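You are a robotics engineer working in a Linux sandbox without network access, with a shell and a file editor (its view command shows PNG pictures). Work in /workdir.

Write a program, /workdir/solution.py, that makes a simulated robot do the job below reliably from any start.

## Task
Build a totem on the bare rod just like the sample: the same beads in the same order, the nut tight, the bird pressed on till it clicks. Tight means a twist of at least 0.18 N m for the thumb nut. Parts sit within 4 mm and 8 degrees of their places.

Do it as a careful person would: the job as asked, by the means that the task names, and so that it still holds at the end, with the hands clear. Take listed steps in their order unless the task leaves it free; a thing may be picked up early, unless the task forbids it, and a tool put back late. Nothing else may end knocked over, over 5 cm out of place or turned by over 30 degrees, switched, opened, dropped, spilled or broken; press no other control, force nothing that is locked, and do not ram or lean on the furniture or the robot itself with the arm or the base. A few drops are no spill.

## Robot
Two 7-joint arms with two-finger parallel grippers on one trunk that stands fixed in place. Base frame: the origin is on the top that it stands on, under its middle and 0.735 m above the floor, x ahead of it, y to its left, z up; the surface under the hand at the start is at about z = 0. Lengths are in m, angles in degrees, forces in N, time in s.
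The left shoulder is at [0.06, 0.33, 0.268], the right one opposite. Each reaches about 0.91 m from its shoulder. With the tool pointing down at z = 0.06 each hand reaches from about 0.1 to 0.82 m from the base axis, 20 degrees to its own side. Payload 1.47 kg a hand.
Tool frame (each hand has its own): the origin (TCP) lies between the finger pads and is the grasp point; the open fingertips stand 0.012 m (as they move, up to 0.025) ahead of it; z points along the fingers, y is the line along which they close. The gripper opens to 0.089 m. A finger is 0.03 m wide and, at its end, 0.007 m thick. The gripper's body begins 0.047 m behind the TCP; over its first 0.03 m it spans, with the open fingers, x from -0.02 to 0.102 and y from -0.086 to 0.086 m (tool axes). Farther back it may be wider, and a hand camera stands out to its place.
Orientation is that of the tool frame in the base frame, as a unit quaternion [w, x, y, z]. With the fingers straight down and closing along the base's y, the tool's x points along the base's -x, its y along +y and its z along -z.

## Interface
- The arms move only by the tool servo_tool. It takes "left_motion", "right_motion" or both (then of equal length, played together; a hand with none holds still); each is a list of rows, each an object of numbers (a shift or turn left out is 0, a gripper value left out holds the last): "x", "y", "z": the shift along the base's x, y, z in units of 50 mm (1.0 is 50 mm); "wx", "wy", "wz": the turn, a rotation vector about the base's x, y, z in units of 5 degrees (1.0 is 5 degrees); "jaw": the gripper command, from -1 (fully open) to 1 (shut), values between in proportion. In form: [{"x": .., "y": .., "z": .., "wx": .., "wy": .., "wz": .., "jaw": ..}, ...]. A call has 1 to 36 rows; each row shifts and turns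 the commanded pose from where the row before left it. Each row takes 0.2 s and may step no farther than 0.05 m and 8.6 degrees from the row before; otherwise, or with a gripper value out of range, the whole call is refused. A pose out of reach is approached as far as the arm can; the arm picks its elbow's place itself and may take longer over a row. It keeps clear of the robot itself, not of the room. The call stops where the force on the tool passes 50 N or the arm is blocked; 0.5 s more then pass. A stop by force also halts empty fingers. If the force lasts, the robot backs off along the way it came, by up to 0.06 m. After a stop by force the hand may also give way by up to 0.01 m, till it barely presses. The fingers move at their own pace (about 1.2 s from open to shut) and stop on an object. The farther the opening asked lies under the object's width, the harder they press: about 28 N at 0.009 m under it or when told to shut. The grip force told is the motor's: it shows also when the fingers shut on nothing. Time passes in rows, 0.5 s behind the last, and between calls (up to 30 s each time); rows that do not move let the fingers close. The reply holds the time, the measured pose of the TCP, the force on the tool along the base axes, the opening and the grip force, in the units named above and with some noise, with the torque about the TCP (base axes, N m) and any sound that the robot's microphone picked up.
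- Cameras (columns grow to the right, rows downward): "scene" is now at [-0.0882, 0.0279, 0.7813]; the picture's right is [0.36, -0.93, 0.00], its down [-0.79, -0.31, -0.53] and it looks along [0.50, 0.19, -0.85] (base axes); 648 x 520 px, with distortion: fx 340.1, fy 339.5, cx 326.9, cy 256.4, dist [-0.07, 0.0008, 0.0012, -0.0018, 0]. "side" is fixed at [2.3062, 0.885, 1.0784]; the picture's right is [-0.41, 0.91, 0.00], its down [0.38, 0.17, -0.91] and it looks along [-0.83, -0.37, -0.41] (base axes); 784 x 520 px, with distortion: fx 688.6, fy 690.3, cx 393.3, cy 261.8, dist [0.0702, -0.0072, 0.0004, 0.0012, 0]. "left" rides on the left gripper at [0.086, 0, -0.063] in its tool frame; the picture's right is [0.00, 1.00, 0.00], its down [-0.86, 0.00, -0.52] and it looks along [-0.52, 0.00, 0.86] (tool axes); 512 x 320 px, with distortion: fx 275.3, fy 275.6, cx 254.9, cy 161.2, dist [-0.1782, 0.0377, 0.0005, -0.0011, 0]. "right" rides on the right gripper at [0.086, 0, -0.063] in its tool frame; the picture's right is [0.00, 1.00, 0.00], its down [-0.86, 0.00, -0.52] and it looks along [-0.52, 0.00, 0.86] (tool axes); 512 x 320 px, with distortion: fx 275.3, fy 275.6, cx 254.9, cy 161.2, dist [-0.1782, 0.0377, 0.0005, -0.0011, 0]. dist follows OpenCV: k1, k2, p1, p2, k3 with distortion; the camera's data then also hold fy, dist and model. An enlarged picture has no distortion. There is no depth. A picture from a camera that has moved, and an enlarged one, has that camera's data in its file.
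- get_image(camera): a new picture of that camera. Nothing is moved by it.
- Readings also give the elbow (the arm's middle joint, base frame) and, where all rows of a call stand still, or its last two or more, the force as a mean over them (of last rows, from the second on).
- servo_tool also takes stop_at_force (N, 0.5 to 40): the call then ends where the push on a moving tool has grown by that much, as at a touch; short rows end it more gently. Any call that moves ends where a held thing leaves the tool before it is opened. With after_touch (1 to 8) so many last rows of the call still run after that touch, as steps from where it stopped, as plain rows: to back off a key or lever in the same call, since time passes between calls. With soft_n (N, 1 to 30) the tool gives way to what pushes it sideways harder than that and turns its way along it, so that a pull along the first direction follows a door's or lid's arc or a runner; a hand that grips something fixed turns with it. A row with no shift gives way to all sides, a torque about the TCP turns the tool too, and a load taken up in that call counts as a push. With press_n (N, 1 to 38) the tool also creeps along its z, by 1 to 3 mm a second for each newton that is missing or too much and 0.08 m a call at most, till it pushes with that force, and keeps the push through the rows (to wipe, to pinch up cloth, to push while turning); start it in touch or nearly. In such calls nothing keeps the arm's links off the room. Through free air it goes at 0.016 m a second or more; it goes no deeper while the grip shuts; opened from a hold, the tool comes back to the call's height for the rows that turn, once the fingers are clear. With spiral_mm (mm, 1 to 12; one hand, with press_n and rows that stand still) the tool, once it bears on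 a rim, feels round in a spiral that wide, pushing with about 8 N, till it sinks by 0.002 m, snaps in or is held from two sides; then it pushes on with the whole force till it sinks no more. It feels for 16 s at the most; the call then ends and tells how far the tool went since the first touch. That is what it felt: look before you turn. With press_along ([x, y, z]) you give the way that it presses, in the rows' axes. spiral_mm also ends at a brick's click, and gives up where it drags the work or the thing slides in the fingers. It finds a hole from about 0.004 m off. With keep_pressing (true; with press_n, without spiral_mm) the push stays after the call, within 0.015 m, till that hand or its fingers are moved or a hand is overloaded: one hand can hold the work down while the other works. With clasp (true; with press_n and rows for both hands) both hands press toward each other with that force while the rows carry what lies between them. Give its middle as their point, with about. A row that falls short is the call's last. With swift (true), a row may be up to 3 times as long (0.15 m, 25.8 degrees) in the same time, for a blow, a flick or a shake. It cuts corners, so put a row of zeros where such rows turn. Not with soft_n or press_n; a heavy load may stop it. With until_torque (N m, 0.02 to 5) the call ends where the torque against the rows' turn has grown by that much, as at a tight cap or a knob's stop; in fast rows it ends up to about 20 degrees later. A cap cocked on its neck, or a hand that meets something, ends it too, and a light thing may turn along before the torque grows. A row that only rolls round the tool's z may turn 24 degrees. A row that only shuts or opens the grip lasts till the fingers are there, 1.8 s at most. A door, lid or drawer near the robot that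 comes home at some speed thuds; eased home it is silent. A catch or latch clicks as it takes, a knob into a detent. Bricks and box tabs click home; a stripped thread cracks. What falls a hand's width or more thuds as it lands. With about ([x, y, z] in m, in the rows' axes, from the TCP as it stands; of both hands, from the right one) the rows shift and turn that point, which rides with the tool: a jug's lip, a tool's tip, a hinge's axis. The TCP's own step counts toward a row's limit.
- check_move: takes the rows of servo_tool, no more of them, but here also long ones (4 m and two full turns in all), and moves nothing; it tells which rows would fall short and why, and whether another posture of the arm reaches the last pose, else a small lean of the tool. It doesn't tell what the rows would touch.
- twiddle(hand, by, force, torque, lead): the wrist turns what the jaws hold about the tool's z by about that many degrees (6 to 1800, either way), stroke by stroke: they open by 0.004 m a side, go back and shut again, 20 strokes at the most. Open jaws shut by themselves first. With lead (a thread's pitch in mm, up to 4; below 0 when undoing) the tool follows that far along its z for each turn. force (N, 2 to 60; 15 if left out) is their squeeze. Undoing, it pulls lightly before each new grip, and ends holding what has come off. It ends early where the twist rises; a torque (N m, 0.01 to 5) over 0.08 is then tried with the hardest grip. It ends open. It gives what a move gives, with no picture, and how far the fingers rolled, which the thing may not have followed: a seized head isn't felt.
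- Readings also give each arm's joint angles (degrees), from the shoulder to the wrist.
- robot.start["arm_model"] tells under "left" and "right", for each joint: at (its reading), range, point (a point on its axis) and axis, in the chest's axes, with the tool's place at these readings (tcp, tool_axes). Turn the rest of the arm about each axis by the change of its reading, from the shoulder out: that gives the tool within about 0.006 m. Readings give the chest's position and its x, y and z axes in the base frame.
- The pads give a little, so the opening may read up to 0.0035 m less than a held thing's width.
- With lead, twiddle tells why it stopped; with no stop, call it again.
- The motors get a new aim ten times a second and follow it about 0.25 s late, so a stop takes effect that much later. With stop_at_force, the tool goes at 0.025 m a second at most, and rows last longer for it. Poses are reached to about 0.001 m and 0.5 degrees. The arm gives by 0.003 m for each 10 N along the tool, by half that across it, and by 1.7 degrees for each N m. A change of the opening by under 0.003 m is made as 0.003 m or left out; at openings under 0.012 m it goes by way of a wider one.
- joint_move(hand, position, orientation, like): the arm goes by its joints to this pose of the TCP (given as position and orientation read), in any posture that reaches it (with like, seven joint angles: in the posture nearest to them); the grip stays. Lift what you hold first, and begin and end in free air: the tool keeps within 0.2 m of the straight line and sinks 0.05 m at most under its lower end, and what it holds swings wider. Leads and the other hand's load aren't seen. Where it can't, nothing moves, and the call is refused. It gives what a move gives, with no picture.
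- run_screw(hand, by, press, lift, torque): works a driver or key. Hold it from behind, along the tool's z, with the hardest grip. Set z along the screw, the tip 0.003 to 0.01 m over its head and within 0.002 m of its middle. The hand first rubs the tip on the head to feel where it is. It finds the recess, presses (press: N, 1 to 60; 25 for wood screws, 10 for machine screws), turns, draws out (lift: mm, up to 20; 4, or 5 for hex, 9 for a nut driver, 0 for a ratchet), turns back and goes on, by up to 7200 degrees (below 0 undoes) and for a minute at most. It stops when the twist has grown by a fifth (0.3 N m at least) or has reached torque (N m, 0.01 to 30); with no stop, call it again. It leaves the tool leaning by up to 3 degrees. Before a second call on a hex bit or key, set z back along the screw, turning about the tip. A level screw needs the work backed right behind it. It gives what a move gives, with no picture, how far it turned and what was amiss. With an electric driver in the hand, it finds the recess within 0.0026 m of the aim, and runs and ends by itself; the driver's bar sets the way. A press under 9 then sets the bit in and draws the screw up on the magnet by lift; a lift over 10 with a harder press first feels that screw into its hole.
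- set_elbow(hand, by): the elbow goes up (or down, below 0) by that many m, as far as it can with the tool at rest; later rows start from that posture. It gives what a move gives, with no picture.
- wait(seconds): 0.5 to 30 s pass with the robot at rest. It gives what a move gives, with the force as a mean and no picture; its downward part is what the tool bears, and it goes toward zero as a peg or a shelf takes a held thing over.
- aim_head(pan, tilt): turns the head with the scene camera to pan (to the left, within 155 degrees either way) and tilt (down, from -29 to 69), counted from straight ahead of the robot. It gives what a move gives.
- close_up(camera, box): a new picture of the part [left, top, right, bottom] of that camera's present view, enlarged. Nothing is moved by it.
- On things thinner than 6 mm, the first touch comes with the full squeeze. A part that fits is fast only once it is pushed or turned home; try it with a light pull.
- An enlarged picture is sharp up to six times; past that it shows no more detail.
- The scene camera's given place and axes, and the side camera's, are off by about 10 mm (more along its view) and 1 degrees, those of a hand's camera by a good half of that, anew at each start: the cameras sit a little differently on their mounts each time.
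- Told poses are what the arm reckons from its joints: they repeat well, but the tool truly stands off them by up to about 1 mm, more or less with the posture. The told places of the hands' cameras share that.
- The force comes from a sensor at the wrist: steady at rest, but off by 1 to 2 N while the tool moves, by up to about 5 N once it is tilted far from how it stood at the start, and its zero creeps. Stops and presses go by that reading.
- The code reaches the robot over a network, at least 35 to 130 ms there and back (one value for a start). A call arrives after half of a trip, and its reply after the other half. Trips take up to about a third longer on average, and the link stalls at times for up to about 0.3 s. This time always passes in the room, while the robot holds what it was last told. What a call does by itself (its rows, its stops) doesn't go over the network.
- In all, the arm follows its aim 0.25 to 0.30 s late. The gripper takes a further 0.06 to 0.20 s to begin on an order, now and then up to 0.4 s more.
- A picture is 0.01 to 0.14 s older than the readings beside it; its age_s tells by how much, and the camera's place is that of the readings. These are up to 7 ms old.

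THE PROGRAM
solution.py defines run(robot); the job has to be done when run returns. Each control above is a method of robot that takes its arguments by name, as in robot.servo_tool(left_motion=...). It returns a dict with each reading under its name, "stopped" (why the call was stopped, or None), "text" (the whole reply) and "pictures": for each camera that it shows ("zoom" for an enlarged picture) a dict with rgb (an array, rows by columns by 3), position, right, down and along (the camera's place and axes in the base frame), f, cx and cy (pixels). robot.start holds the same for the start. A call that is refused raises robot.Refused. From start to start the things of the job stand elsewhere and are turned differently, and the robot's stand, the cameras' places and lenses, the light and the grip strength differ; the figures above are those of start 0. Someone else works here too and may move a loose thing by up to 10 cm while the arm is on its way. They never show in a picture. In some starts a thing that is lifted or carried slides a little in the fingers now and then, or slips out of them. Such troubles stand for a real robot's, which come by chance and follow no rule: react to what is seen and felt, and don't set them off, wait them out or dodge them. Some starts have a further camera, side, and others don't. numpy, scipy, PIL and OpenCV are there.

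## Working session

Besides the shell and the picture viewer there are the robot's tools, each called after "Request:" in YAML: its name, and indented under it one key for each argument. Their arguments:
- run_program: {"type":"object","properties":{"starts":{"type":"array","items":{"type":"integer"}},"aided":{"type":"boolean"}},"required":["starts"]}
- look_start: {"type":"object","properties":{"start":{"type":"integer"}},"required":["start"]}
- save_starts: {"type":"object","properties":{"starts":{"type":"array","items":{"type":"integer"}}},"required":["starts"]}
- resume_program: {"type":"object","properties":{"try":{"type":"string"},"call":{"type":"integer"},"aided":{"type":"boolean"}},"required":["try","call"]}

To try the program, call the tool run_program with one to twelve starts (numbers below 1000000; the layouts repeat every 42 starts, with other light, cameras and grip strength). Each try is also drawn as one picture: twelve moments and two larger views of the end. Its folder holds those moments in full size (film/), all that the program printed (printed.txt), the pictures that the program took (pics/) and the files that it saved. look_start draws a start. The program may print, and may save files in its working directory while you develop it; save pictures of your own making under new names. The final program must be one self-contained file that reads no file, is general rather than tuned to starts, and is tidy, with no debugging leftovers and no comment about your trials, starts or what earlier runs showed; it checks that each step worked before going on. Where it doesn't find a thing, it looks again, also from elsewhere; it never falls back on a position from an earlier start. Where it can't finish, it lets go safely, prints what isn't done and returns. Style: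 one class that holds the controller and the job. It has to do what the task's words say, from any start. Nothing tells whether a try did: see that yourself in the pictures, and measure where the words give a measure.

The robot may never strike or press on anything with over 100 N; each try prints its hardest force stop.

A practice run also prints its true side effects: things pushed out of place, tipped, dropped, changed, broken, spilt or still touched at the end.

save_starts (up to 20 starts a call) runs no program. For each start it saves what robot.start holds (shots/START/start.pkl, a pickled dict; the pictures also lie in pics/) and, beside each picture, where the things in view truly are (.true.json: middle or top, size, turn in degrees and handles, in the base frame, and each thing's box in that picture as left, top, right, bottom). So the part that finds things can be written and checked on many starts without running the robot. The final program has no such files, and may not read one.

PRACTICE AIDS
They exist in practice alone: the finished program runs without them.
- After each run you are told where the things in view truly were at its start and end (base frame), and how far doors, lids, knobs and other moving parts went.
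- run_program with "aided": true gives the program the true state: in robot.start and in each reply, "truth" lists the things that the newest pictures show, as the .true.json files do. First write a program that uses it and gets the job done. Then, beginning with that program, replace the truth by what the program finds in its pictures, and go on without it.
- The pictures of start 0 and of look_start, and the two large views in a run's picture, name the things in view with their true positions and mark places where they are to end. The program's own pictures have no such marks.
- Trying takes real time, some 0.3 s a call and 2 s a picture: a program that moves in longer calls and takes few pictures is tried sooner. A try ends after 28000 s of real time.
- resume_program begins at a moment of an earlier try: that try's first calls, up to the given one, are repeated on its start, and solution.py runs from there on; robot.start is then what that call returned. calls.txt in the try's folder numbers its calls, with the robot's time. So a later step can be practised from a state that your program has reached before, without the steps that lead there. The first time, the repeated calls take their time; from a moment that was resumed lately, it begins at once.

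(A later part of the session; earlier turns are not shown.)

```bash
cd /workdir/dev; ls; wc -l parts/*; cat parts/10_head.py parts/15_kinds.py parts/20_link.py parts/30_kin.py
```

```text
aid.py
birdfit.py
brief.py
data.py
dbg.py
diag.py
e.py
fake.py
feas.py
kin.py
last.py
lay.py
mk.sh
mont.py
mounts.pkl
moved.py
old
parts
r_all.py
r_drop.py
r_flip.py
r_sv.py
r_sw.py
r_x.py
reach.py
shape
shifts.py
sub.py
summ.py
t.py
t2.py
t3.py
xlib.py
   46 parts/10_head.py
   37 parts/15_kinds.py
   84 parts/20_link.py
  293 parts/30_kin.py
   44 parts/35_shapes.py
  376 parts/40_sight.py
  485 parts/50_job.py
    4 parts/90_run.py
 1369 total
"""Builds a bead totem like the sample: reads the sample, threads the beads, screws the nut tight, clicks the bird on."""
from itertools import product
from types import SimpleNamespace as Record

import cv2
import numpy as np
from scipy.spatial.transform import Rotation


class TotemBuilder:
    """Controller and job. Lengths are in metres, joint angles in radians, directions of the tool in degrees."""

    HANDS = ("left", "right")
    UP = np.array([0.0, 0.0, 1.0])
    FULL_OPENING = 0.0888
    JOINT_EFFORT = np.array([1, 1, 1, 1, 0.7, 0.7, 0.3])
    CAMERA_PLACE, CAMERA_PITCH = np.array([0.086, 0.0, -0.063]), 31.2

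    # The right arm's links with all joints at zero, from its shoulder: link, both ends, radius. The left one mirrors it.
    LINKS = (
        (0, (0, 0, -0.22), (0, 0, 0), 0.056), (0, (0, 0, 0), (0, 0.03, 0), 0.054),
        (1, (0, 0.074, 0), (0, 0.074, 0.125), 0.052), (1, (0, 0.07, 0.125), (0, 0, 0.13), 0.054),
        (1, (0, 0, 0.07), (0, 0, 0.21), 0.05),
        (2, (0, 0, 0.21), (0.0525, 0, 0.293), 0.054), (2, (0.0525, -0.04, 0.293), (0.0525, 0.005, 0.293), 0.054),
        (3, (0.0525, -0.078, 0.293), (-0.025, -0.07, 0.365), 0.052), (3, (-0.025, -0.06, 0.365), (-0.025, 0, 0.375), 0.05),
        (3, (-0.025, 0, 0.375), (-0.025, 0, 0.5), 0.047),
        (4, (-0.025, 0, 0.5), (-0.025, -0.05, 0.58), 0.04), (4, (-0.025, -0.05, 0.58), (-0.025, -0.05, 0.636), 0.042),
        (5, (-0.025, -0.02, 0.636), (-0.025, 0.02, 0.636), 0.045), (5, (-0.025, 0.02, 0.636), (-0.101, 0, 0.636), 0.046),
        (5, (-0.101, 0, 0.625), (-0.101, 0, 0.71), 0.044),
    )
    # Balls (x, y, z, radius) in the tool frame that cover the gripper's body and its camera.
    PALM = (
        (0, 0.03, -0.075, 0.03), (0, -0.03, -0.075, 0.03), (0, 0, -0.075, 0.03), (0, 0.02, -0.11, 0.036),
        (0, -0.02, -0.11, 0.036), (0, 0, -0.15, 0.046), (-0.042, 0, -0.1, 0.027), (0.088, 0, -0.078, 0.022),
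        (0.058, 0, -0.108, 0.014),
    )
    # The room that each link keeps, times a care factor: the lower one is used only where nothing else reaches.
    CARES = (1, 0.5)
    MARGINS = np.array([0.006, 0.006, 0.012, 0.012, 0.012, 0.012, 0.008, 0.003])
    # The head's mast: foot, top and radius.
    MAST = (((0, 0, 0), (0.02, 0, 0.1), 0.06), ((0.04, 0, 0.1), (-0.09, 0.02, 0.62), 0.04),
            ((-0.09, 0.02, 0.62), (-0.09, 0.02, 0.8), 0.06))

    BASE_SIDE, BASE_TOP, ROD_TOP, TOTEM_TOP = 0.128, 0.045, 0.288, 0.328
    NUT_TRAVEL, BIRD_FOOT = 0.007, 0.278
    STROKE = 100

    # Turned things: colours (brass may glare) and outline as (radius, height) in mm from the foot up.
    TURNED = {
        "ball": ("teal", ((12.3, 0), (16.6, 3), (19.7, 7), (22.1, 11.5), (23.3, 16), (23.7, 20))),
        "saucer": ("yellow", ((13, 0), (19.5, 1.6), (25.5, 4), (27.7, 7.5), (27.8, 9))),
        "melon": ("red", ((14.1, 0), (19.5, 4), (21.9, 10), (22.6, 18))),
        "drum": ("grey", ((16.8, 0), (19.2, 0.8), (20.2, 3), (20.3, 15))),
        "diamond": ("blue", ((13.3, 0), (23.2, 10), (25.3, 13), (25.4, 15))),
        "berry": ("orange", ((11.8, 0), (14.2, 3), (16.8, 7.5), (17.7, 13.5))),
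        "barrel": ("blue", ((12.9, 0), (17.4, 12), (18.2, 23))),
        "bell": ("green", ((23.3, 0), (25, 1.5), (25.4, 7), (24.1, 16), (21.6, 24), (17.3, 31), (12.5, 34))),
        "cone": ("yellow", ((20, 0), (23.4, 2), (23.8, 6), (11.4, 31))),
        "nut": ("yellow grey", ((8.5, 0), (14.9, 6), (14.9, 13), (14, 14))),
    }
    # From above, the nut's flanks merge with its shadow, so it looks slimmer.
    SLIM_NUT = ((10, 0), (14.2, 10), (14.2, 14))
    # The tilts at which a thing can come to rest after a fall.
    TUMBLED = {"ball": (45, 67, 90), "melon": (72, 90), "drum": (90,), "diamond": (42,), "berry": (50, 70, 90), "barrel": (90,),
               "bell": (105, 128, 180), "cone": (117, 180), "nut": (50, 90, 180), "bird": (0, 60, 168)}
    FASTENERS = ("nut", "bird")
    ONE_WAY_UP = ("bell", "cone", "nut", "bird")
    # Each colour is a stretch in the plane of log(red / green) and log(blue / green).
    COLOURS = {
        "wood": ((0.18, -0.3), (0.33, -0.55)), "grey": ((0, 0), (0.06, -0.12)), "teal": ((-0.25, -0.1), (-1.3, -0.1)),
        "green": ((-0.25, -0.4), (-0.8, -0.75)), "blue": ((-0.1, 0.25), (-0.7, 0.8)), "pink": ((0.3, 0.12), (0.7, 0.25)),
        "red": ((0.6, -0.12), (1.4, -0.35)), "orange": ((0.52, -0.62), (0.8, -1.3)), "yellow": ((0.12, -0.65), (0.35, -1.7)),
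    }
    WOOD, GREY = 0, 1
    WOOD_TINT = np.exp([0.215, 0, -0.36])
    SURE_MATCH, GOOD_MATCH, FAIR_MATCH = 0.55, 0.4, 0.3
    # How far a fit may move a thing: along x, y, z and about x, y, z.
    RESTING = np.array([0.02, 0.02, 0.0001, 0.001, 0.001, 0.3])
    LEANING = np.array([0.02, 0.02, 0.001, 0.15, 0.15, 0.3])
    THREADED = np.array([0.002, 0.002, 0.003, 0.02, 0.02, 0.3])
    UPRIGHT_ROD = np.array([0.004, 0.004, 0.003, 0.015, 0.015, 0.001])
    MOUNTED = np.array([0.001, 0.001, 0.002, 0.0017, 0.0017, 0.0017])
    SLIDING = np.array([0.0003, 0.0003, 0.01, 0.05, 0.05, 0.05])

    def __init__(self, robot):
        self.robot = robot
        self.state = robot.start
        self.arms = {hand: self.load_arm(hand) for hand in self.HANDS}
        self.dice = np.random.default_rng(0)
        self.kinds = self.catalogue()
        self.mounts = {hand: np.zeros(6) for hand in self.HANDS}
        self.balance = {}
        self.things = {}
        self.held = dict.fromkeys(self.HANDS)
        self.table = [arm.point[0] for arm in self.arms.values()]
        self.astray = np.array([0.4, 0.2, 0.0])
        self.taken_at = None
        self.threaded = []
        self.topmost = None
        self.snapped = False

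    # ------------------------------------------------------------------ readings and moves

    @staticmethod
    def require(condition, trouble):
        if not condition:
            raise RuntimeError(trouble)

    def pose(self, hand):
        w, x, y, z = self.state[hand + "_orientation"]
        return np.array(self.state[hand + "_position"]), Rotation.from_quat([x, y, z, w]).as_matrix()

    def joints(self, hand):
        return np.radians(self.state[hand + "_joint angles"])

    def opening(self, hand):
        return self.state[hand + "_opening"]

    def force(self, hand):
        return np.array(self.state[hand + "_wrist_force"])

    def torque(self, hand):
        return np.array(self.state[hand + "_ft_torque"])

    def holds(self, hand):
        return self.opening(hand) > 0.015 and self.state[hand + "_grasp_force"] > 6

    def command(self, control, **arguments):
        """Runs one of the robot's controls, keeps its readings and listens for the bird's click."""
        self.state = getattr(self.robot, control)(**arguments)
        self.snapped |= any(line.startswith("heard") and "snap" in line for line in self.state["text"].splitlines())
        return self.state

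    def servo(self, hand, rows, **options):
        return self.command("servo_tool", **{hand + "_motion": rows}, **options)

    def shift(self, hand, by, spin=(0, 0, 0), step=0.03, **options):
        """Moves the tool straight by a shift and a rotation vector. False if the move was stopped."""
        by, spin = np.asarray(by, float), np.degrees(spin)
        count = int(max(np.linalg.norm(by) / step, np.linalg.norm(spin) / 8)) + 1
        row = dict(zip(("x", "y", "z", "wx", "wy", "wz"), map(float, np.r_[by / 0.05, spin / 5] / count)))
        return not any(self.servo(hand, [row] * min(36, count - done), **options)["stopped"]
                       for done in range(0, count, 36))

    def move(self, hand, p, R=None, **options):
        """Moves the tool straight to a pose. False if the move was stopped."""
        at, axes = self.pose(hand)
        return self.shift(hand, p - at, self.spin(axes, axes if R is None else R), **options)

    def grip(self, hand, opening):
        self.servo(hand, [{"jaw": float(np.clip(1 - 2 * opening / self.FULL_OPENING, -1, 1))}])

    def travel(self, hand, start, goal):
        """Goes between two postures in legs short enough that the joints move evenly. False if the robot refuses."""
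        wrist = 0.8 if min(start[5], goal[5]) > 0.35 else 0.25
        legs = int((np.abs(goal - start) / [0.6, 0.6, 0.6, 0.6, 0.8, wrist, 2.0]).max()) + 1
        q = np.linspace(start, goal, legs + 1)
        for last, posture, p, R in zip(q, q[1:], *self.forward(hand, q[1:])[:2]):
            try:
                reply = self.command("joint_move", hand=hand, position=p.tolist(), like=np.degrees(posture).tolist(),
                                     orientation=np.roll(Rotation.from_matrix(R).as_quat(), 1).tolist())
                self.require(not reply["stopped"], reply["stopped"])
            except self.robot.Refused:
                half = (last + posture) / 2
                if np.abs(posture - last).max() < 0.15 or not (self.travel(hand, last, half) and self.travel(hand, half, posture)):
                    return False
        return True

    # ------------------------------------------------------------------ kinematics

    @staticmethod
    def turn(axis, degrees):
        """Rotation matrix (or a stack of them) about one coordinate axis."""
        angle = np.radians(np.asarray(degrees, float))
        return Rotation.from_rotvec(angle[..., None] * np.eye(3)["xyz".index(axis)]).as_matrix()

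    @staticmethod
    def spin(before, after):
        """Rotation vector (or a stack of them) that turns one set of axes into another."""
        E = after @ np.swapaxes(before, -1, -2)
        sine = (E[..., [2, 0, 1], [1, 2, 0]] - E[..., [1, 2, 0], [2, 0, 1]]) / 2
        size = np.linalg.norm(sine, axis=-1, keepdims=True) + 1e-12
        return sine / size * np.arctan2(size, (np.trace(E, axis1=-2, axis2=-1)[..., None] - 1) / 2)

    def facing(self, yaw, tilt=0.0):
        """Tool axes with the fingers down, leaning by tilt toward the heading yaw; the camera looks that way."""
        return self.turn("z", yaw) @ self.turn("y", 180 - np.asarray(tilt, float))

    @staticmethod
    def balls_along(capsules):
        """Rows of (x, y, z, radius) that fill the given capsules."""
        return np.vstack([np.linspace((*a, r), (*b, r), 2 + int(np.linalg.norm(np.subtract(a, b)) / r))
                          for a, b, r in capsules])

    def load_arm(self, hand):
        """The arm's model, turned back to the posture with all joints at zero."""
        model = self.robot.start["arm_model"][hand]
        chest = np.array(self.state["chest position"])
        axis = np.array(model["axis"]) / np.linalg.norm(model["axis"], axis=1, keepdims=True)
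        told = Record(point=np.array(model["point"]) + chest, axis=axis)
        R, t = (part[0] for part in self.chain(told, -np.radians([model["at"]])))
        arm = Record(point=np.einsum("jab,jb->ja", R, told.point) + t, axis=np.einsum("jab,jb->ja", R, axis),
                     tcp=R[6] @ (model["tcp"] + chest) + t[6], tool=R[6] @ np.transpose(model["tool_axes"]),
                     range=np.radians(model["range"]))
        groups = [self.balls_along([capsule[1:]]) for capsule in self.LINKS]
        arm.link = np.concatenate([[capsule[0]] * len(group) for capsule, group in zip(self.LINKS, groups)])
        arm.balls = np.vstack(groups) * [1, np.sign(arm.axis[0, 2]), 1, 1] + [*arm.point[0], 0]
        return arm

    @staticmethod
    def chain(arm, q):
        """Rotation and shift of each link for a stack of postures."""
        R, t = np.empty((len(q), 7, 3, 3)), np.empty((len(q), 7, 3))
        last_R, last_t = np.eye(3), np.zeros(3)
        for j in range(7):
            K = np.cross(np.eye(3), arm.axis[j])
            step = np.eye(3) + np.sin(q[:, j, None, None]) * K + (1 - np.cos(q[:, j, None, None])) * (K @ K)
            t[:, j] = last_t = last_t + (last_R @ (arm.point[j] - step @ arm.point[j])[..., None])[..., 0]
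            R[:, j] = last_R = last_R @ step
        return R, t

    def forward(self, hand, q):
        """Tool position, tool axes and Jacobian for a stack of postures."""
        arm = self.arms[hand]
        R, t = self.chain(arm, q)
        p = R[:, 6] @ arm.tcp + t[:, 6]
        axis = (R @ arm.axis[..., None])[..., 0]
        lever = p[:, None] - (R @ arm.point[..., None])[..., 0] - t
        return p, R[:, 6] @ arm.tool, np.concatenate([np.cross(axis, lever), axis], axis=2).transpose(0, 2, 1)

    def newton(self, hand, q, p, R, damping, fixed_swivel=False):
        """One least-motion step toward the poses, as the robot's own servo takes it; also the error before it."""
        at, axes, J = self.forward(hand, q)
        error = np.hstack([p - at, self.spin(axes, R)])
        if fixed_swivel:
            J[:, :, 2] = 0
        Jt = J.transpose(0, 2, 1)
        step = (Jt @ np.linalg.solve(J @ Jt + damping * np.eye(6), error[..., None]))[..., 0]
        return q + step / np.maximum(1, np.abs(step).max(axis=1, keepdims=True) / 0.5), np.linalg.norm(error, axis=1)

    def slack(self, hand, q):
        """Degrees left before a joint nears its end or the arm is stretched."""
        low, high = self.arms[hand].range.T
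        to_end = np.degrees(np.minimum(q - low, high - q)).min(axis=-1)
        return np.minimum(to_end - 14, np.degrees(q[..., 3]) - 32)

    def postures(self, hand, p, R, flipped):
        """Postures with all sorts of elbow places, and on request a flipped wrist, that reach the poses; also their poses' indices."""
        arm = self.arms[hand]
        side = np.sign(arm.axis[0, 2])
        seeds = np.radians([[-swivel / 2, 25, swivel, 100, wrist, 70, 0] for swivel in (-110, -70, -35, 0, 35, 70, 110)
                            for wrist in (-40, 40)] + [[150 * s, -25, -150 * s, 100, 0, 70, 0] for s in (-1, 1)]
                           + [[-swivel / 2, 25, swivel, 140, np.copysign(145, swivel), -45, 0] for swivel in (-70, -35, 35, 70)] * flipped)
        index = np.repeat(np.arange(len(p)), len(seeds) + 1)
        p, R = p[index], R[index]
        q = np.tile(np.vstack([seeds, self.joints(hand)]), (len(index) // (len(seeds) + 1), 1))
        reach = p - 0.25 * R[:, :, 2] - arm.point[0]
        aimed = np.arange(len(q)) % (len(seeds) + 1) < len(seeds)
        q[:, 0] += aimed * side * np.arctan2(reach[:, 1], reach[:, 0])
        twist = self.forward(hand, q)[1].transpose(0, 2, 1) @ R
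        q[:, 6] += side * np.arctan2(twist[:, 1, 0] - twist[:, 0, 1], twist[:, 0, 0] + twist[:, 1, 1])
        for damping in [1e-2] * 8 + [1e-3] * 6 + [1e-5] * 6:
            q, error = self.newton(hand, q, p, R, damping, fixed_swivel=True)
        q = (q + np.pi) % (2 * np.pi) - np.pi
        good = (error < 1e-3) & (self.slack(hand, q) > 0)
        _, first = np.unique(np.c_[index, np.round(q * 4)][good], axis=0, return_index=True)
        return q[good][first], index[good][first]

    def follow(self, hand, q, p, R):
        """Postures along straight tool moves from q to the poses, and which of the moves the arm can make."""
        p0, R0, _ = self.forward(hand, q)
        spin = self.spin(R0, R)
        steps = int(max(np.linalg.norm(p - p0, axis=1).max() / 0.02, np.linalg.norm(spin, axis=1).max() / 0.12)) + 1
        path, able = [q], np.ones(len(q), bool)
        for share in np.linspace(0, 1, steps + 1)[1:]:
            aim = p0 + share * (p - p0), Rotation.from_rotvec(share * spin).as_matrix() @ R0
            for _ in range(3):
                q, error = self.newton(hand, q, *aim, 1e-6)
            able &= (error < 1e-3) & (np.abs(q - path[-1]).max(axis=1) < 0.3)
            path.append(q)
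        return np.stack(path, axis=1), able

    # ------------------------------------------------------------------ clearance

    @staticmethod
    def fingertip(opening):
        """How far the fingertips stand ahead of the TCP at this opening."""
        return 0.055 * np.sqrt(1 - (opening / 0.112 - 0.148) ** 2) - 0.030

    def hand_balls(self, opening, load):
        """Balls in the tool frame for the gripper and its load, and their links (6: palm, 7: fingers and load)."""
        tip, half = self.fingertip(opening), opening / 2
        fine = [(x, side * (half + 0.004), tip - back, 0.007)
                for side in (-1, 1) for x in (-0.01, 0.01) for back in (0.006, 0.02, 0.034)]
        fine += [(0, side * y, tip - back, 0.015)
                 for side in (-1, 1) for y, back in ((half + 0.013, 0.055), (0.04 + 0.38 * opening, 0.078))]
        if load:
            fine.append((*load.position, load.kind.reach))
        return np.array(fine + list(self.PALM)), np.repeat([7, 6], [len(fine), len(self.PALM)])

    def body(self, hand, q, opening=None, load=None):
        """Centres and radii of the balls that cover an arm in a stack of postures, and their links."""
        arm = self.arms[hand]
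        tool, tool_link = self.hand_balls(opening or self.opening(hand), load)
        link = np.r_[arm.link, tool_link]
        rest = np.vstack([arm.balls[:, :3], tool[:, :3] @ arm.tool.T + arm.tcp])
        R, t = self.chain(arm, q)
        centres = np.empty((len(q), len(link), 3))
        for j in range(7):
            mine = np.minimum(link, 6) == j
            centres[:, mine] = rest[mine] @ R[:, j].transpose(0, 2, 1) + t[:, j, None]
        return centres, np.r_[arm.balls[:, 3], tool[:, 3]], link

    def columns(self):
        """What stands on the table, as upright cylinders (name, x, y, radius, top)."""
        for name, thing in self.things.items():
            x, y, z = thing.position
            if name not in ("stand", "sample"):
                yield name, x, y, thing.kind.reach, z + (thing.kind.cloud @ thing.axes[2]).max()
                continue
            yield "base", x, y, 0.067, self.BASE_TOP
            for corner in ((1, 1), (1, -1), (-1, 1), (-1, -1)):
                yield "base", *(thing.position + 0.043 * thing.axes @ (*corner, 0))[:2], 0.031, self.BASE_TOP
            if name == "sample" or "bird" in self.threaded:
                yield name, x, y, 0.03, self.TOTEM_TOP
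            else:
                yield name, x, y, 0.006, self.ROD_TOP - 0.007
                yield name, x, y, 0.028, self.stack_top()

    @staticmethod
    def ball_gaps(centres, radii, others, other_radii):
        """Gap from each ball to the nearest of the other balls."""
        square = ((centres ** 2).sum(-1)[..., None] + (others ** 2).sum(-1)[..., None, :]
                  - 2 * centres @ np.swapaxes(others, -1, -2))
        return (np.sqrt(np.maximum(square, 0)) - other_radii).min(axis=-1) - radii

    def room_on_table(self, centres, radii, link, work=None, floor=0.0):
        """Gap from each ball to the table, or a floor above it, and what stands there. The fingers may touch the work."""
        x, y, z = np.moveaxis(centres, -1, 0)
        if not {"stand", "sample"} <= self.things.keys():
            floor = self.TOTEM_TOP
        room = np.where((link < 2) | ((link == 7) & (floor == 0)), 1, z - radii - floor)
        for name, cx, cy, radius, top in self.columns():
            out, above = np.hypot(x - cx, y - cy) - radius, z - top
            gap = np.where((out > 0) & (above > 0), np.hypot(out, above), np.maximum(out, above)) - radii
            room = np.minimum(room, gap + ((link == 7) & (name == work or (name, work) == ("base", "stand"))))
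        return room

    def clearance(self, hand, q, opening=None, load=None, care=1, **table):
        """Room to spare for each ball of the arm in each posture, beyond its margin."""
        shape = q.shape[:-1]
        centres, radii, link = self.body(hand, q.reshape(-1, 7), opening, load)
        room = self.room_on_table(centres, radii, link, **table)
        other = self.other(hand)
        others, other_radii, other_link = self.body(other, self.joints(other)[None], load=self.held[other])
        others = np.c_[others[0], other_radii + 0.02 * care * (other_link > 0)][other_radii > 0.01]
        robot = np.vstack([others, self.balls_along(self.MAST)])
        room = np.minimum(room, self.ball_gaps(centres, radii, robot[:, :3], robot[:, 3]))
        for far, near in ((link > 5, link < 4), ((link == 4) | (link == 5), link < 2)):
            room[:, far] = np.minimum(room[:, far], self.ball_gaps(centres[:, far], radii[far], centres[:, near], radii[near]))
        # The room beyond the table is unseen, so the arms stay near their bases and the work.
        known = np.array([*(arm.point[0, :2] for arm in self.arms.values()), (0.45, -0.1), (0.45, 0.25),
                          *(thing.position[:2] for thing in self.things.values())])
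        room = np.minimum(room, 0.42 - 2 * radii - self.ball_gaps(centres[..., :2], radii, known, 0))
        return np.where(link == 0, 1, room - care * self.MARGINS[link]).reshape(*shape, -1)

    # ------------------------------------------------------------------ planning

    def route(self, hand, goal):
        """Postures to pass on a free way to the goal with the joints moving evenly, or None."""
        start = self.joints(hand)

        def room(q):
            return self.clearance(hand, q, load=self.held[hand], floor=0.05)

        need = np.minimum(0.02, room(np.array([start, goal])).min(axis=0) - 0.002)

        def free(a, b):
            steps = int(np.abs(a - b).max() / 0.05) + 2
            return all((room(np.linspace(a, b, steps)[first::4]) >= need).all() for first in range(min(4, steps)))

        if free(start, goal):
            return [goal]
        ends = np.array([start, goal])
        p, R, _ = self.forward(hand, ends)
        raised = [self.follow(hand, ends, p + [0, 0, rise], R)[0][:, -1] for rise in (0.08, 0.16, 0.24, 0.32)]
        share = self.dice.uniform(0, 1, (600, 1))
        vias = start + share * (goal - start) + self.dice.normal(size=(600, 7)) * self.dice.uniform(0.1, 0.6, (600, 1))
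        vias = np.vstack([*raised, vias])
        vias = vias[(self.slack(hand, vias) > -6) & (room(vias) >= np.maximum(need, 0.01)).all(axis=1)]
        detour = sum(np.linalg.norm((vias - end) * self.JOINT_EFFORT, axis=1) for end in ends)
        first, second = [], []
        for via in vias[np.argsort(detour)[:120]]:
            out, on = free(start, via), free(via, goal)
            if out and on:
                return [via, goal]
            if out or on:
                (first if out else second).append(via)
        pairs = sorted(((a, b) for a in first for b in second), key=lambda pair: np.linalg.norm(pair[0] - pair[1]))
        return next(([a, b, goal] for a, b in pairs[:120] if free(a, b)), None)

    def options(self, hand, poses, cost, opening=None, load=None, care=1, **table):
        """Ways to take the tool straight through the poses, a list of (positions, axes) with a row for each choice.

        Yields the index of a choice and the posture that it starts from, the better ones first.
        """
        balls, link = self.hand_balls(opening or self.opening(hand), load)
        centres = np.array([p[:, None] + balls[:, :3] @ R.transpose(0, 2, 1) for p, R in poses])
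        fits = (self.room_on_table(centres, balls[:, 3], link, **table) > care * self.MARGINS[link]).all(axis=(0, 2))
        for level in np.unique(cost[fits] // 2):
            choices = np.flatnonzero(fits & (cost // 2 == level))
            q, index = self.postures(hand, poses[-1][0][choices], poses[-1][1][choices], flipped=care < 1)
            index, path, able = choices[index], q[:, None], True
            room, slack = np.full((2, len(q)), np.inf)
            for pose in [None, *poses[-2::-1]]:
                if not len(q):
                    break
                if pose:
                    path, able = self.follow(hand, q, pose[0][index], pose[1][index])
                room = np.minimum(room, self.clearance(hand, path[:, ::-2], opening, load, care, **table).min(axis=(1, 2)))
                slack, q = np.minimum(slack, self.slack(hand, path).min(axis=1)), path[:, -1]
                effort = np.linalg.norm((q - self.joints(hand)) * self.JOINT_EFFORT, axis=1)
                price = cost[index] + 0.4 * effort + 80 * np.maximum(0.02 - room, 0) + 0.06 * np.maximum(12 - slack, 0)
                keep = np.argsort(price)
                keep = keep[(able & (room > 0) & (slack > 0))[keep]][:120]
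                q, index, room, slack = q[keep], index[keep], room[keep], slack[keep]
            yield from zip(index[:5], q)

    def feasible(self, hand, poses, cost, **setting):
        return next(self.options(hand, poses, cost, **setting), None) is not None

    def go(self, hand, poses, cost, cares=CARES, **setting):
        """Takes a hand to the start of the best way through the poses (see options). Gives the choice, or None."""
        for care in cares:
            for index, q in self.options(hand, poses, cost, care=care, **setting):
                way = self.route(hand, q)
                if way and all(self.travel(hand, self.joints(hand), goal) for goal in way):
                    return index
        return None

    def other(self, hand):
        return self.HANDS[hand == "left"]

    def park(self, hand):
        """Folds an arm up beside its shoulder, turned away from the work. True if it was moved."""
        shoulder = self.arms[hand].point[0]
        heading, out = (grid.ravel() for grid in np.meshgrid(np.arange(-15, 100, 15.0), (0.25, 0.3)))
        yaw = heading * np.sign(shoulder[1])
        p = self.turn("z", yaw)[:, :, 0] * out[:, None] + [*shoulder[:2], 0.42]
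        if np.linalg.norm(p - self.pose(hand)[0], axis=1).min() < 0.01:
            return False
        return self.go(hand, [(p, self.facing(yaw + 180))], np.abs(heading - 60) / 20) is not None

    def watch(self, hand, target, distances, pitches, yaws=range(0, 360, 20)):
        """Points a hand's camera at the target, preferring the first distance and pitch (from straight down)."""
        distance, pitch, yaw = (grid.ravel() for grid in np.meshgrid(distances, pitches, yaws))
        R = self.facing(yaw, pitch - self.CAMERA_PITCH)
        p = target - distance[:, None] * self.facing(yaw, pitch)[:, :, 2] - R @ self.CAMERA_PLACE
        cost = np.abs(distance - distances[0]) * 20 + np.abs(pitch - pitches[0]) / 10
        return self.go(hand, [(p, R)], cost, cares=[1], floor=0.06) is not None
```

```bash
cd /workdir/dev; cat parts/50_job.py | head -330
```

```text
    # ------------------------------------------------------------------ looking around

    def use(self, hand):
        """Makes room for a hand by parking the other one."""
        self.park(self.other(hand))
        return hand

    def overviews(self, hand):
        """Pictures of all parts of the table, one by one."""
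        for x, y, yaw in ((0.3, 0.05, 300), (0.6, 0.05, 20), (0.55, 0.35, 100), (0.25, 0.4, 190)):
            if self.watch(self.use(hand), np.array([x, y, 0]), (0.5, 0.55, 0.6), (20, 30, 10), range(yaw - 40, yaw + 41, 20)):
                yield self.look(hand)

    def close_views(self, hand):
        """Pictures from close over the loose things, from three sides."""
        loose = np.array([thing.position for name, thing in self.things.items() if name in self.TURNED])
        crowding = np.exp(-(np.linalg.norm(loose - loose[:, None], axis=2) / 0.12) ** 2).sum(axis=1)
        for first in (0, 120, 240):
            if any(self.watch(self.use(hand), place, (0.18, 0.22), (31, 21, 41), range(first, first + 80, 20))
                   for place in loose[np.argsort(-crowding)]):
                yield self.look(hand)

    def survey(self):
        """Finds the two towers from afar, then the loose things, and with them how the cameras sit on their mounts."""
        self.move("right", np.r_[self.pose("right")[0][:2], 0.41])
        views = []
        for yaw in (90, 55, 110, 35, 130, 15):
            if self.watch("right", np.array([0.35, 0.25, 0.1]), (0.65, 0.7), (45, 35), (yaw, yaw - 10, yaw + 10)):
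                views.append(self.look("right"))
                if len(views) > 1 and self.find_towers(views):
                    break
        self.require("stand" in self.things, "the sample and the stand were not found")
        views += self.overviews("left")
        self.adjust(list(self.things.values()), views, (12, 10, 8, 6, 4, 3), mounts=True)
        self.identify([*self.TURNED, "bird"], views)
        self.adjust(list(self.things.values()), views, (4, 3), mounts=True)
        views += [*self.close_views("right"), *self.close_views("left")]
        self.adjust(list(self.things.values()), views, (10, 8, 6, 4, 3, 2, 2), mounts=True)
        self.identify([name for name in (*self.TURNED, "bird") if name not in self.things], views)
        self.table += [thing.position for thing in self.things.values()]

    def side_views(self, tower):
        """Pictures of a tower from the side, one by one, each from another place."""
        for hand in self.HANDS:
            for yaws in (range(0, 360, 20), *(range(first, first + 120, 20) for first in (0, 120, 240))):
                if self.watch(self.use(hand), self.things[tower].position + [0, 0, 0.16], (0.36, 0.42, 0.5), (70, 60, 50), yaws):
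                    yield self.look(hand)

    def read_sample(self):
        """The sample's beads from the bottom up, once two pictures agree on a stack that fills the rod."""
        readings = []
        for view in self.side_views("sample"):
            beads = self.read_totem("sample", view)
            if beads in readings and self.stack_top(beads) > self.ROD_TOP - 0.04:
                return beads
            readings.append(beads)
        raise RuntimeError("the sample could not be read")

    def confirm(self, name, views, least=GOOD_MATCH, flips=(0,)):
        """Refits a thing near its known pose. False, with nothing changed, if the pictures do not show it there."""
        known = self.things[name]
        guesses = [self.thing(name, known.position, known.axes @ self.turn("x", flip), known.leeway) for flip in flips]
        fit = self.best_fit(guesses, views, spans=(14, 8, 4, 2.5, 2))
        if fit.score > least:
            self.things[name] = fit
        return fit.score > least

    def review(self, name, views):
        """Brings the poses of the loose things that the newest picture shows up to date. True if the named one is among them."""
        shown = [other for other, thing in self.things.items() if other not in ("stand", "sample")
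                 and self.visible(views[-1], thing.position + 1.3 * thing.kind.cloud[::7] @ thing.axes.T).all()]
        missing = self.identify([other for other in shown if other != name and not self.confirm(other, views)], views)
        if name in self.things and self.confirm(name, views, self.SURE_MATCH):
            return True
        missing = self.identify([name] + [other for other in missing if other in self.things], views, tumbled=True)
        return name not in missing or name in self.things and self.confirm(name, views, self.FAIR_MATCH)

    def search(self, name, near):
        """Looks for a thing that has gone astray: around a point first, then all over the table, and on the rod."""
        def pictures():
            for hand in self.HANDS:
                for yaws in (range(0, 360, 20), *(range(first, first + 120, 20) for first in (0, 120, 240))):
                    if self.watch(self.use(hand), near * [1, 1, 0], (0.36, 0.42, 0.5), (25, 35, 15, 45), yaws):
                        yield self.look(hand)
                yield from self.overviews(hand)

        views = []
        for view in pictures():
            views.append(view)
            if self.on_rod(name, view) or len(views) > 1 and self.review(name, views[-3:]):
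                return
        raise LookupError(f"the {name} is nowhere to be seen")

    def lost(self, name, trouble):
        """Forgets a thing's pose, so that it is looked for afresh. Gives the error to raise."""
        self.astray = self.things.pop(name).position
        return RuntimeError(trouble)

    def seat(self, name):
        """The height of a thing's middle once it is home."""
        return (self.BIRD_FOOT if name == "bird" else self.stack_top()) + self.kinds[name].height / 2

    def on_rod(self, name, view):
        """Notes the thing as threaded if the picture shows it on the rod, right on top of what is there already."""
        place = self.things["stand"].position + (self.seat(name) + self.NUT_TRAVEL * (name == "nut")) * self.UP
        turns = range(0, 360, 20) if name == "bird" else (0,)
        fit = self.best_fit([self.thing(name, place, self.turn("z", yaw), self.THREADED) for yaw in turns], [view])
        if fit.score > self.FAIR_MATCH and np.linalg.norm(fit.position - place) < 0.007:
            self.threaded.append(name)
            self.topmost = fit
        return name in self.threaded

    # ------------------------------------------------------------------ picking up and setting down

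    @staticmethod
    def grip_point(thing):
        return thing.position + thing.axes @ thing.kind.grip

    def grasps(self, thing):
        """Groups of tool axes that close across a thing's hole, the upright ones first, and the place for the tool."""
        kind, upright = thing.kind, abs(thing.axes[2, 2]) > 0.99
        across = thing.axes[:, 0] if upright else np.cross(self.UP, thing.axes[:, 2])
        heading = np.degrees(np.arctan2(across[1], across[0]))
        groups = [np.arange(0, 360, 15)] if upright and kind.name != "bird" else [[heading + 90], [heading - 90]]
        for tilt in (0, -15, 15, -30, -45, 30):
            for yaws in groups:
                R = self.facing(yaws, tilt)
                p = self.grasp_place(thing, R[0])
                if (p[2] - thing.position[2]) * abs(R[0, 2, 0]) < 0.012:
                    yield p, R

    def grasp_place(self, thing, R):
        """Where the tool goes to take a thing: as low over its grip as the fingertips allow."""
        point = self.grip_point(thing)
        dip = self.fingertip(thing.kind.width - 0.003) * abs(R[2, 2]) + 0.015 * abs(R[2, 0])
        return np.r_[point[:2], max(point[2], self.support(point) + dip + 0.003)]

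    @staticmethod
    def in_tool(thing, p, R):
        return Record(kind=thing.kind, position=(thing.position - p) @ R, axes=R.T @ thing.axes)

    def approach(self, name):
        """Takes a hand over a thing, if possible in a way from which that hand can go on to thread it. Gives the hand."""
        thing = self.things[name]
        ways = [(hand, p, R) for hand in self.HANDS for p, R in self.grasps(thing)]
        ways.sort(key=lambda way: abs(way[2][0, 2, 0]) + 0.3 * (way[0] == "right") + 0.6 * (way[2][0, :, 0] @ thing.axes[:, 2] > 0.5))
        for onward, care, (hand, p, R) in product((True, False), self.CARES, ways):
            opening, places = thing.kind.width + 0.004 + 0.012 * care, np.tile(p, (len(R), 1))
            plan = [(places + 0.08 * self.UP, R), (places, R)], np.zeros(len(R))
            if not self.feasible(hand, *plan, opening=opening, care=care, work=name):
                continue
            load = self.in_tool(thing, p, R[0])
            if onward and not self.feasible(hand, *self.threadings(load), opening=opening, load=load, care=care, work="stand"):
                continue
            self.grip(self.use(hand), opening)
            if self.go(hand, *plan, cares=[care], work=name) is not None:
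                return hand
        raise self.lost(name, "it is out of reach")

    def fetch(self, name):
        """Picks a thing up and lifts it. Gives the hand that holds it."""
        expected = self.things[name]
        hand = self.approach(name)
        views = [self.look(hand)]
        if not self.review(name, views):
            raise self.lost(name, "it is no longer where it was")
        thing, R = self.things[name], self.pose(hand)[1]
        self.require(np.linalg.norm(thing.position - expected.position) < 0.012, "it lies elsewhere now")
        if abs(thing.axes[2, 2]) < 0.99:
            R = self.turn("z", np.degrees(np.arctan(R[:, 1] @ thing.axes[:, 2] / (np.cross(R[:, 1], self.UP) @ thing.axes[:, 2])))) @ R
        p = self.grasp_place(thing, R)
        self.move(hand, p + 0.05 * self.UP, R)
        down = self.move(hand, p, R, stop_at_force=5)
        views.append(self.look(hand))
        # Which way up the nut lies shows only from this close.
        there = self.confirm(name, views[1:], self.FAIR_MATCH, (0, 180) if name == "nut" else (0,))
        if not (down and there and np.linalg.norm(self.things[name].position - thing.position) < 0.005):
            self.shift(hand, 0.08 * self.UP)
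            raise self.lost(name, "it moved, or something is in the way")
        thing = self.thing(name, thing.position, self.things[name].axes, np.maximum(thing.leeway, [0, 0, 0.0012, 0, 0, 0]))
        self.adjust([thing], views, (4, 2.5, 2))
        self.grip(hand, 0)
        # Fingers that are told to shut would squirt a round thing away if it slid.
        self.grip(hand, self.opening(hand) - 0.004)
        p, R = self.pose(hand)
        thing.position = thing.position - R[:, 1] * ((self.grip_point(thing) - p) @ R[:, 1])
        thing.leeway = np.r_[0.003, 0.003, 0.0001, thing.leeway[3:].clip(0.03 * (name == "bird"), 0.1)]
        self.best_fit([thing], [self.look(hand)])
        if not self.holds(hand) or thing.score < self.FAIR_MATCH:
            self.let_go(hand, thing.kind.width + 0.012)
            raise self.lost(name, "the fingers missed it")
        self.held[hand] = self.in_tool(thing, p, R)
        self.taken_at = p[2] - self.support(p), R
        del self.things[name]
        self.require(self.shift(hand, 0.08 * self.UP), "the lift was stopped")
        self.load_slid(hand, self.look(hand))
        return hand

    def load_slid(self, hand, view):
        """Checks that the load is still between the fingers, and notes where it is if it has slid. True if it has."""
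        was = self.carried(hand)
        guesses = [self.thing(was.kind.name, was.position - drop * self.UP, was.axes, self.SLIDING) for drop in np.arange(0, 0.02, 0.003)]
        now = self.best_fit(guesses, [view])
        self.require(self.holds(hand) and now.score > self.FAIR_MATCH, "it slipped")
        if np.linalg.norm(now.position - was.position) < 0.002 and now.axes[:, 2] @ was.axes[:, 2] > np.cos(np.radians(2.5)):
            return False
        self.held[hand] = self.in_tool(now, *self.pose(hand))
        depth = min(self.held[hand].position[2], self.grip_point(self.held[hand])[2])
        self.require(depth < self.fingertip(self.opening(hand)) - 0.002, "it slid to the fingertips")
        return True

    def let_go(self, hand, opening):
        """Opens the fingers and draws the hand back along them."""
        self.grip(hand, opening)
        self.held[hand] = None
        self.shift(hand, -0.08 * self.pose(hand)[1][:, 2])

    def set_down(self, hand):
        """Puts the load down as it lay before, on a free spot that lies well for both arms."""
        load, (height, R) = self.held[hand], self.taken_at
        corners = np.array(self.table)[self.dice.integers(len(self.table), size=(400, 3))]
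        spots = np.einsum("ij,ijk->ik", self.dice.dirichlet(np.ones(3), 400), corners)[:, :2]
        room = np.min([np.linalg.norm(spots - (x, y), axis=1) - radius for _, x, y, radius, _ in self.columns()], axis=0)
        cost = 15 * np.linalg.norm(spots - (0.42, 0.03), axis=1) + 150 * np.maximum(0.07 - room, 0)
        best = np.repeat(np.argsort(cost)[:40], 4)
        p, R = np.c_[spots[best], np.full(len(best), height)], self.turn("z", self.dice.uniform(0, 360, len(best))) @ R
        opening = self.opening(hand) + 0.016
        choice = self.go(hand, [(p + 0.08 * self.UP, R), (p, R)], cost[best], opening=opening, load=load)
        self.require(choice is not None, "there is no place to put it down")
        self.move(hand, p[choice] - 0.0005 * self.UP, stop_at_force=4)
        thing = self.carried(hand)
        self.astray = thing.position
        self.let_go(hand, opening)

    def free_hands(self):
        """After a setback: puts down what a hand still holds, and lets a fallen thing come to rest."""
        for hand in self.HANDS * 3:
            try:
                if self.held[hand]:
                    self.command("wait", seconds=2)
                    load = self.carried(hand)
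                    self.astray = load.position
                    off_rod = np.linalg.norm((load.position - self.things["stand"].position)[:2])
                    if off_rod < 0.008 and load.position[2] - load.kind.height / 2 < self.ROD_TOP - 0.004:
                        self.let_go(hand, load.kind.width + 0.014)
                    elif self.holds(hand):
                        self.set_down(hand)
                    self.held[hand] = None
            except (RuntimeError, self.robot.Refused) as trouble:
                print(f"Setting down: {trouble}.")

    # ------------------------------------------------------------------ threading

    def threadings(self, load):
        """Poses and costs of the ways to thread a load: look at the rod twice, slip it on, swing the hand aside, lower, draw back.

        With the fingers down the palm meets the rod's tip early, so the hand may swing about the bead, which the rod holds
        upright. What lies the wrong way up in the fingers goes on the rod just for such a swing, and can be turned over then.
        """
        kind, seat = load.kind, self.seat(load.kind.name)
        through = max(self.ROD_TOP - kind.height / 2 - 0.004, seat)
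        rows = []
        for way_up in (1, -1):
            axis = way_up * load.axes[:, 2]
            lean, skew = np.degrees([np.arctan2(-axis[0], -axis[2]), np.arcsin(axis[1])])
            if way_up < 0 and kind.name in self.ONE_WAY_UP:
                ends = [(-90, through, 0)] * int(abs(lean) < 50)
            elif kind.name in self.FASTENERS:
                ends = [(lean, seat, 0)]
            else:
                ends = [(swung, min(seat + fall, through), 100 * fall + 8 * (swung != lean)) for swung in (lean, 50, -75)
                        for fall in (0.005, 0.02, 0.035, 0.05, 0.065, 0.08) if abs(swung - lean) < 95]
            rows += [(yaw, lean, skew, *end) for yaw in range(0, 360, 20) for end in ends if abs(lean) < 115]
        yaw, lean, skew, swung, low, cost = np.reshape(rows, (-1, 6)).T
        R, aside = (self.turn("z", yaw) @ self.turn("x", skew) @ self.facing(0, tilt) for tilt in (lean, swung))

        def place(height, axes):
            return self.things["stand"].position + np.multiply.outer(height, self.UP) - axes @ load.position, axes

        over = place(self.ROD_TOP + kind.height / 2 + 0.015, R)
        back = over[0] - R[:, :, 2] * (0.04 + 0.045 * R[:, 2, :1].clip(0, 1))
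        lowered = place(low, aside)
        return [(back + 0.03 * R[:, :, 1], R), (back - 0.03 * R[:, :, 1], R), over, place(through, R), place(through, aside),
                lowered, (lowered[0] - 0.08 * aside[:, :, 2], aside)], cost

    def rod_tip(self, views):
        """Where two close pictures show the rod's tip, or None if the stand is not where it was."""
        stand = self.things["stand"]
        rod = self.best_fit([self.thing("rod", stand.position, stand.axes, self.UPRIGHT_ROD)], views, spans=(3, 2, 2))
        if rod.score < self.SURE_MATCH:
            stand = self.best_fit([self.thing("stand", stand.position, stand.axes)], views)
            rod = self.best_fit([self.thing("rod", stand.position, stand.axes, self.UPRIGHT_ROD)], views, spans=(5, 4, 3, 2, 2))
        if rod.score < 0.15:
            return None
        tip = rod.position + self.ROD_TOP * rod.axes[:, 2]
        self.things["stand"].position[:2] += 0.4 * (tip - self.things["stand"].position)[:2]
        return tip

    def caught(self, hand):
        """Whether the rod holds the load from both sides."""
        side, pushes = self.pose(hand)[1][:, 1], []
        for by in (0.0015 * (side + self.UP), -0.003 * side, 0.0015 * side):
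            self.shift(hand, by)
            pushes.append(self.force(hand) @ side)
        return pushes[1] - pushes[0] > 2

    def slip_on(self, hand, tip):
        """Lowers the load over the rod's tip, feeling for the hole if need be. True if it went on."""
        def sunk():
            return tip[2] - self.carried(hand).position[2] + self.held[hand].kind.height / 2

        def on():
            # The bird's socket is too shallow to go by the height alone.
            return sunk() > 0.001 and self.caught(hand) if self.held[hand].kind.name == "bird" else sunk() > 0.006

        self.shift(hand, np.r_[tip[:2] - self.carried(hand).position[:2], sunk() + 0.005])
        for force in (3, 4):
            self.shift(hand, (sunk() - 0.009) * self.UP, step=0.001, stop_at_force=force)
            if on():
                return True
        if self.holds(hand):
            self.servo(hand, [{}] * 2, press_n=4, spiral_mm=4, press_along=[0, 0, -1])
        if on():
            return True
        self.shift(hand, 0.03 * self.UP)
        return False

    def swivel(self, hand, spin, by=(0, 0, 0)):
        """Turns the hand about the point where it grips its load."""
```

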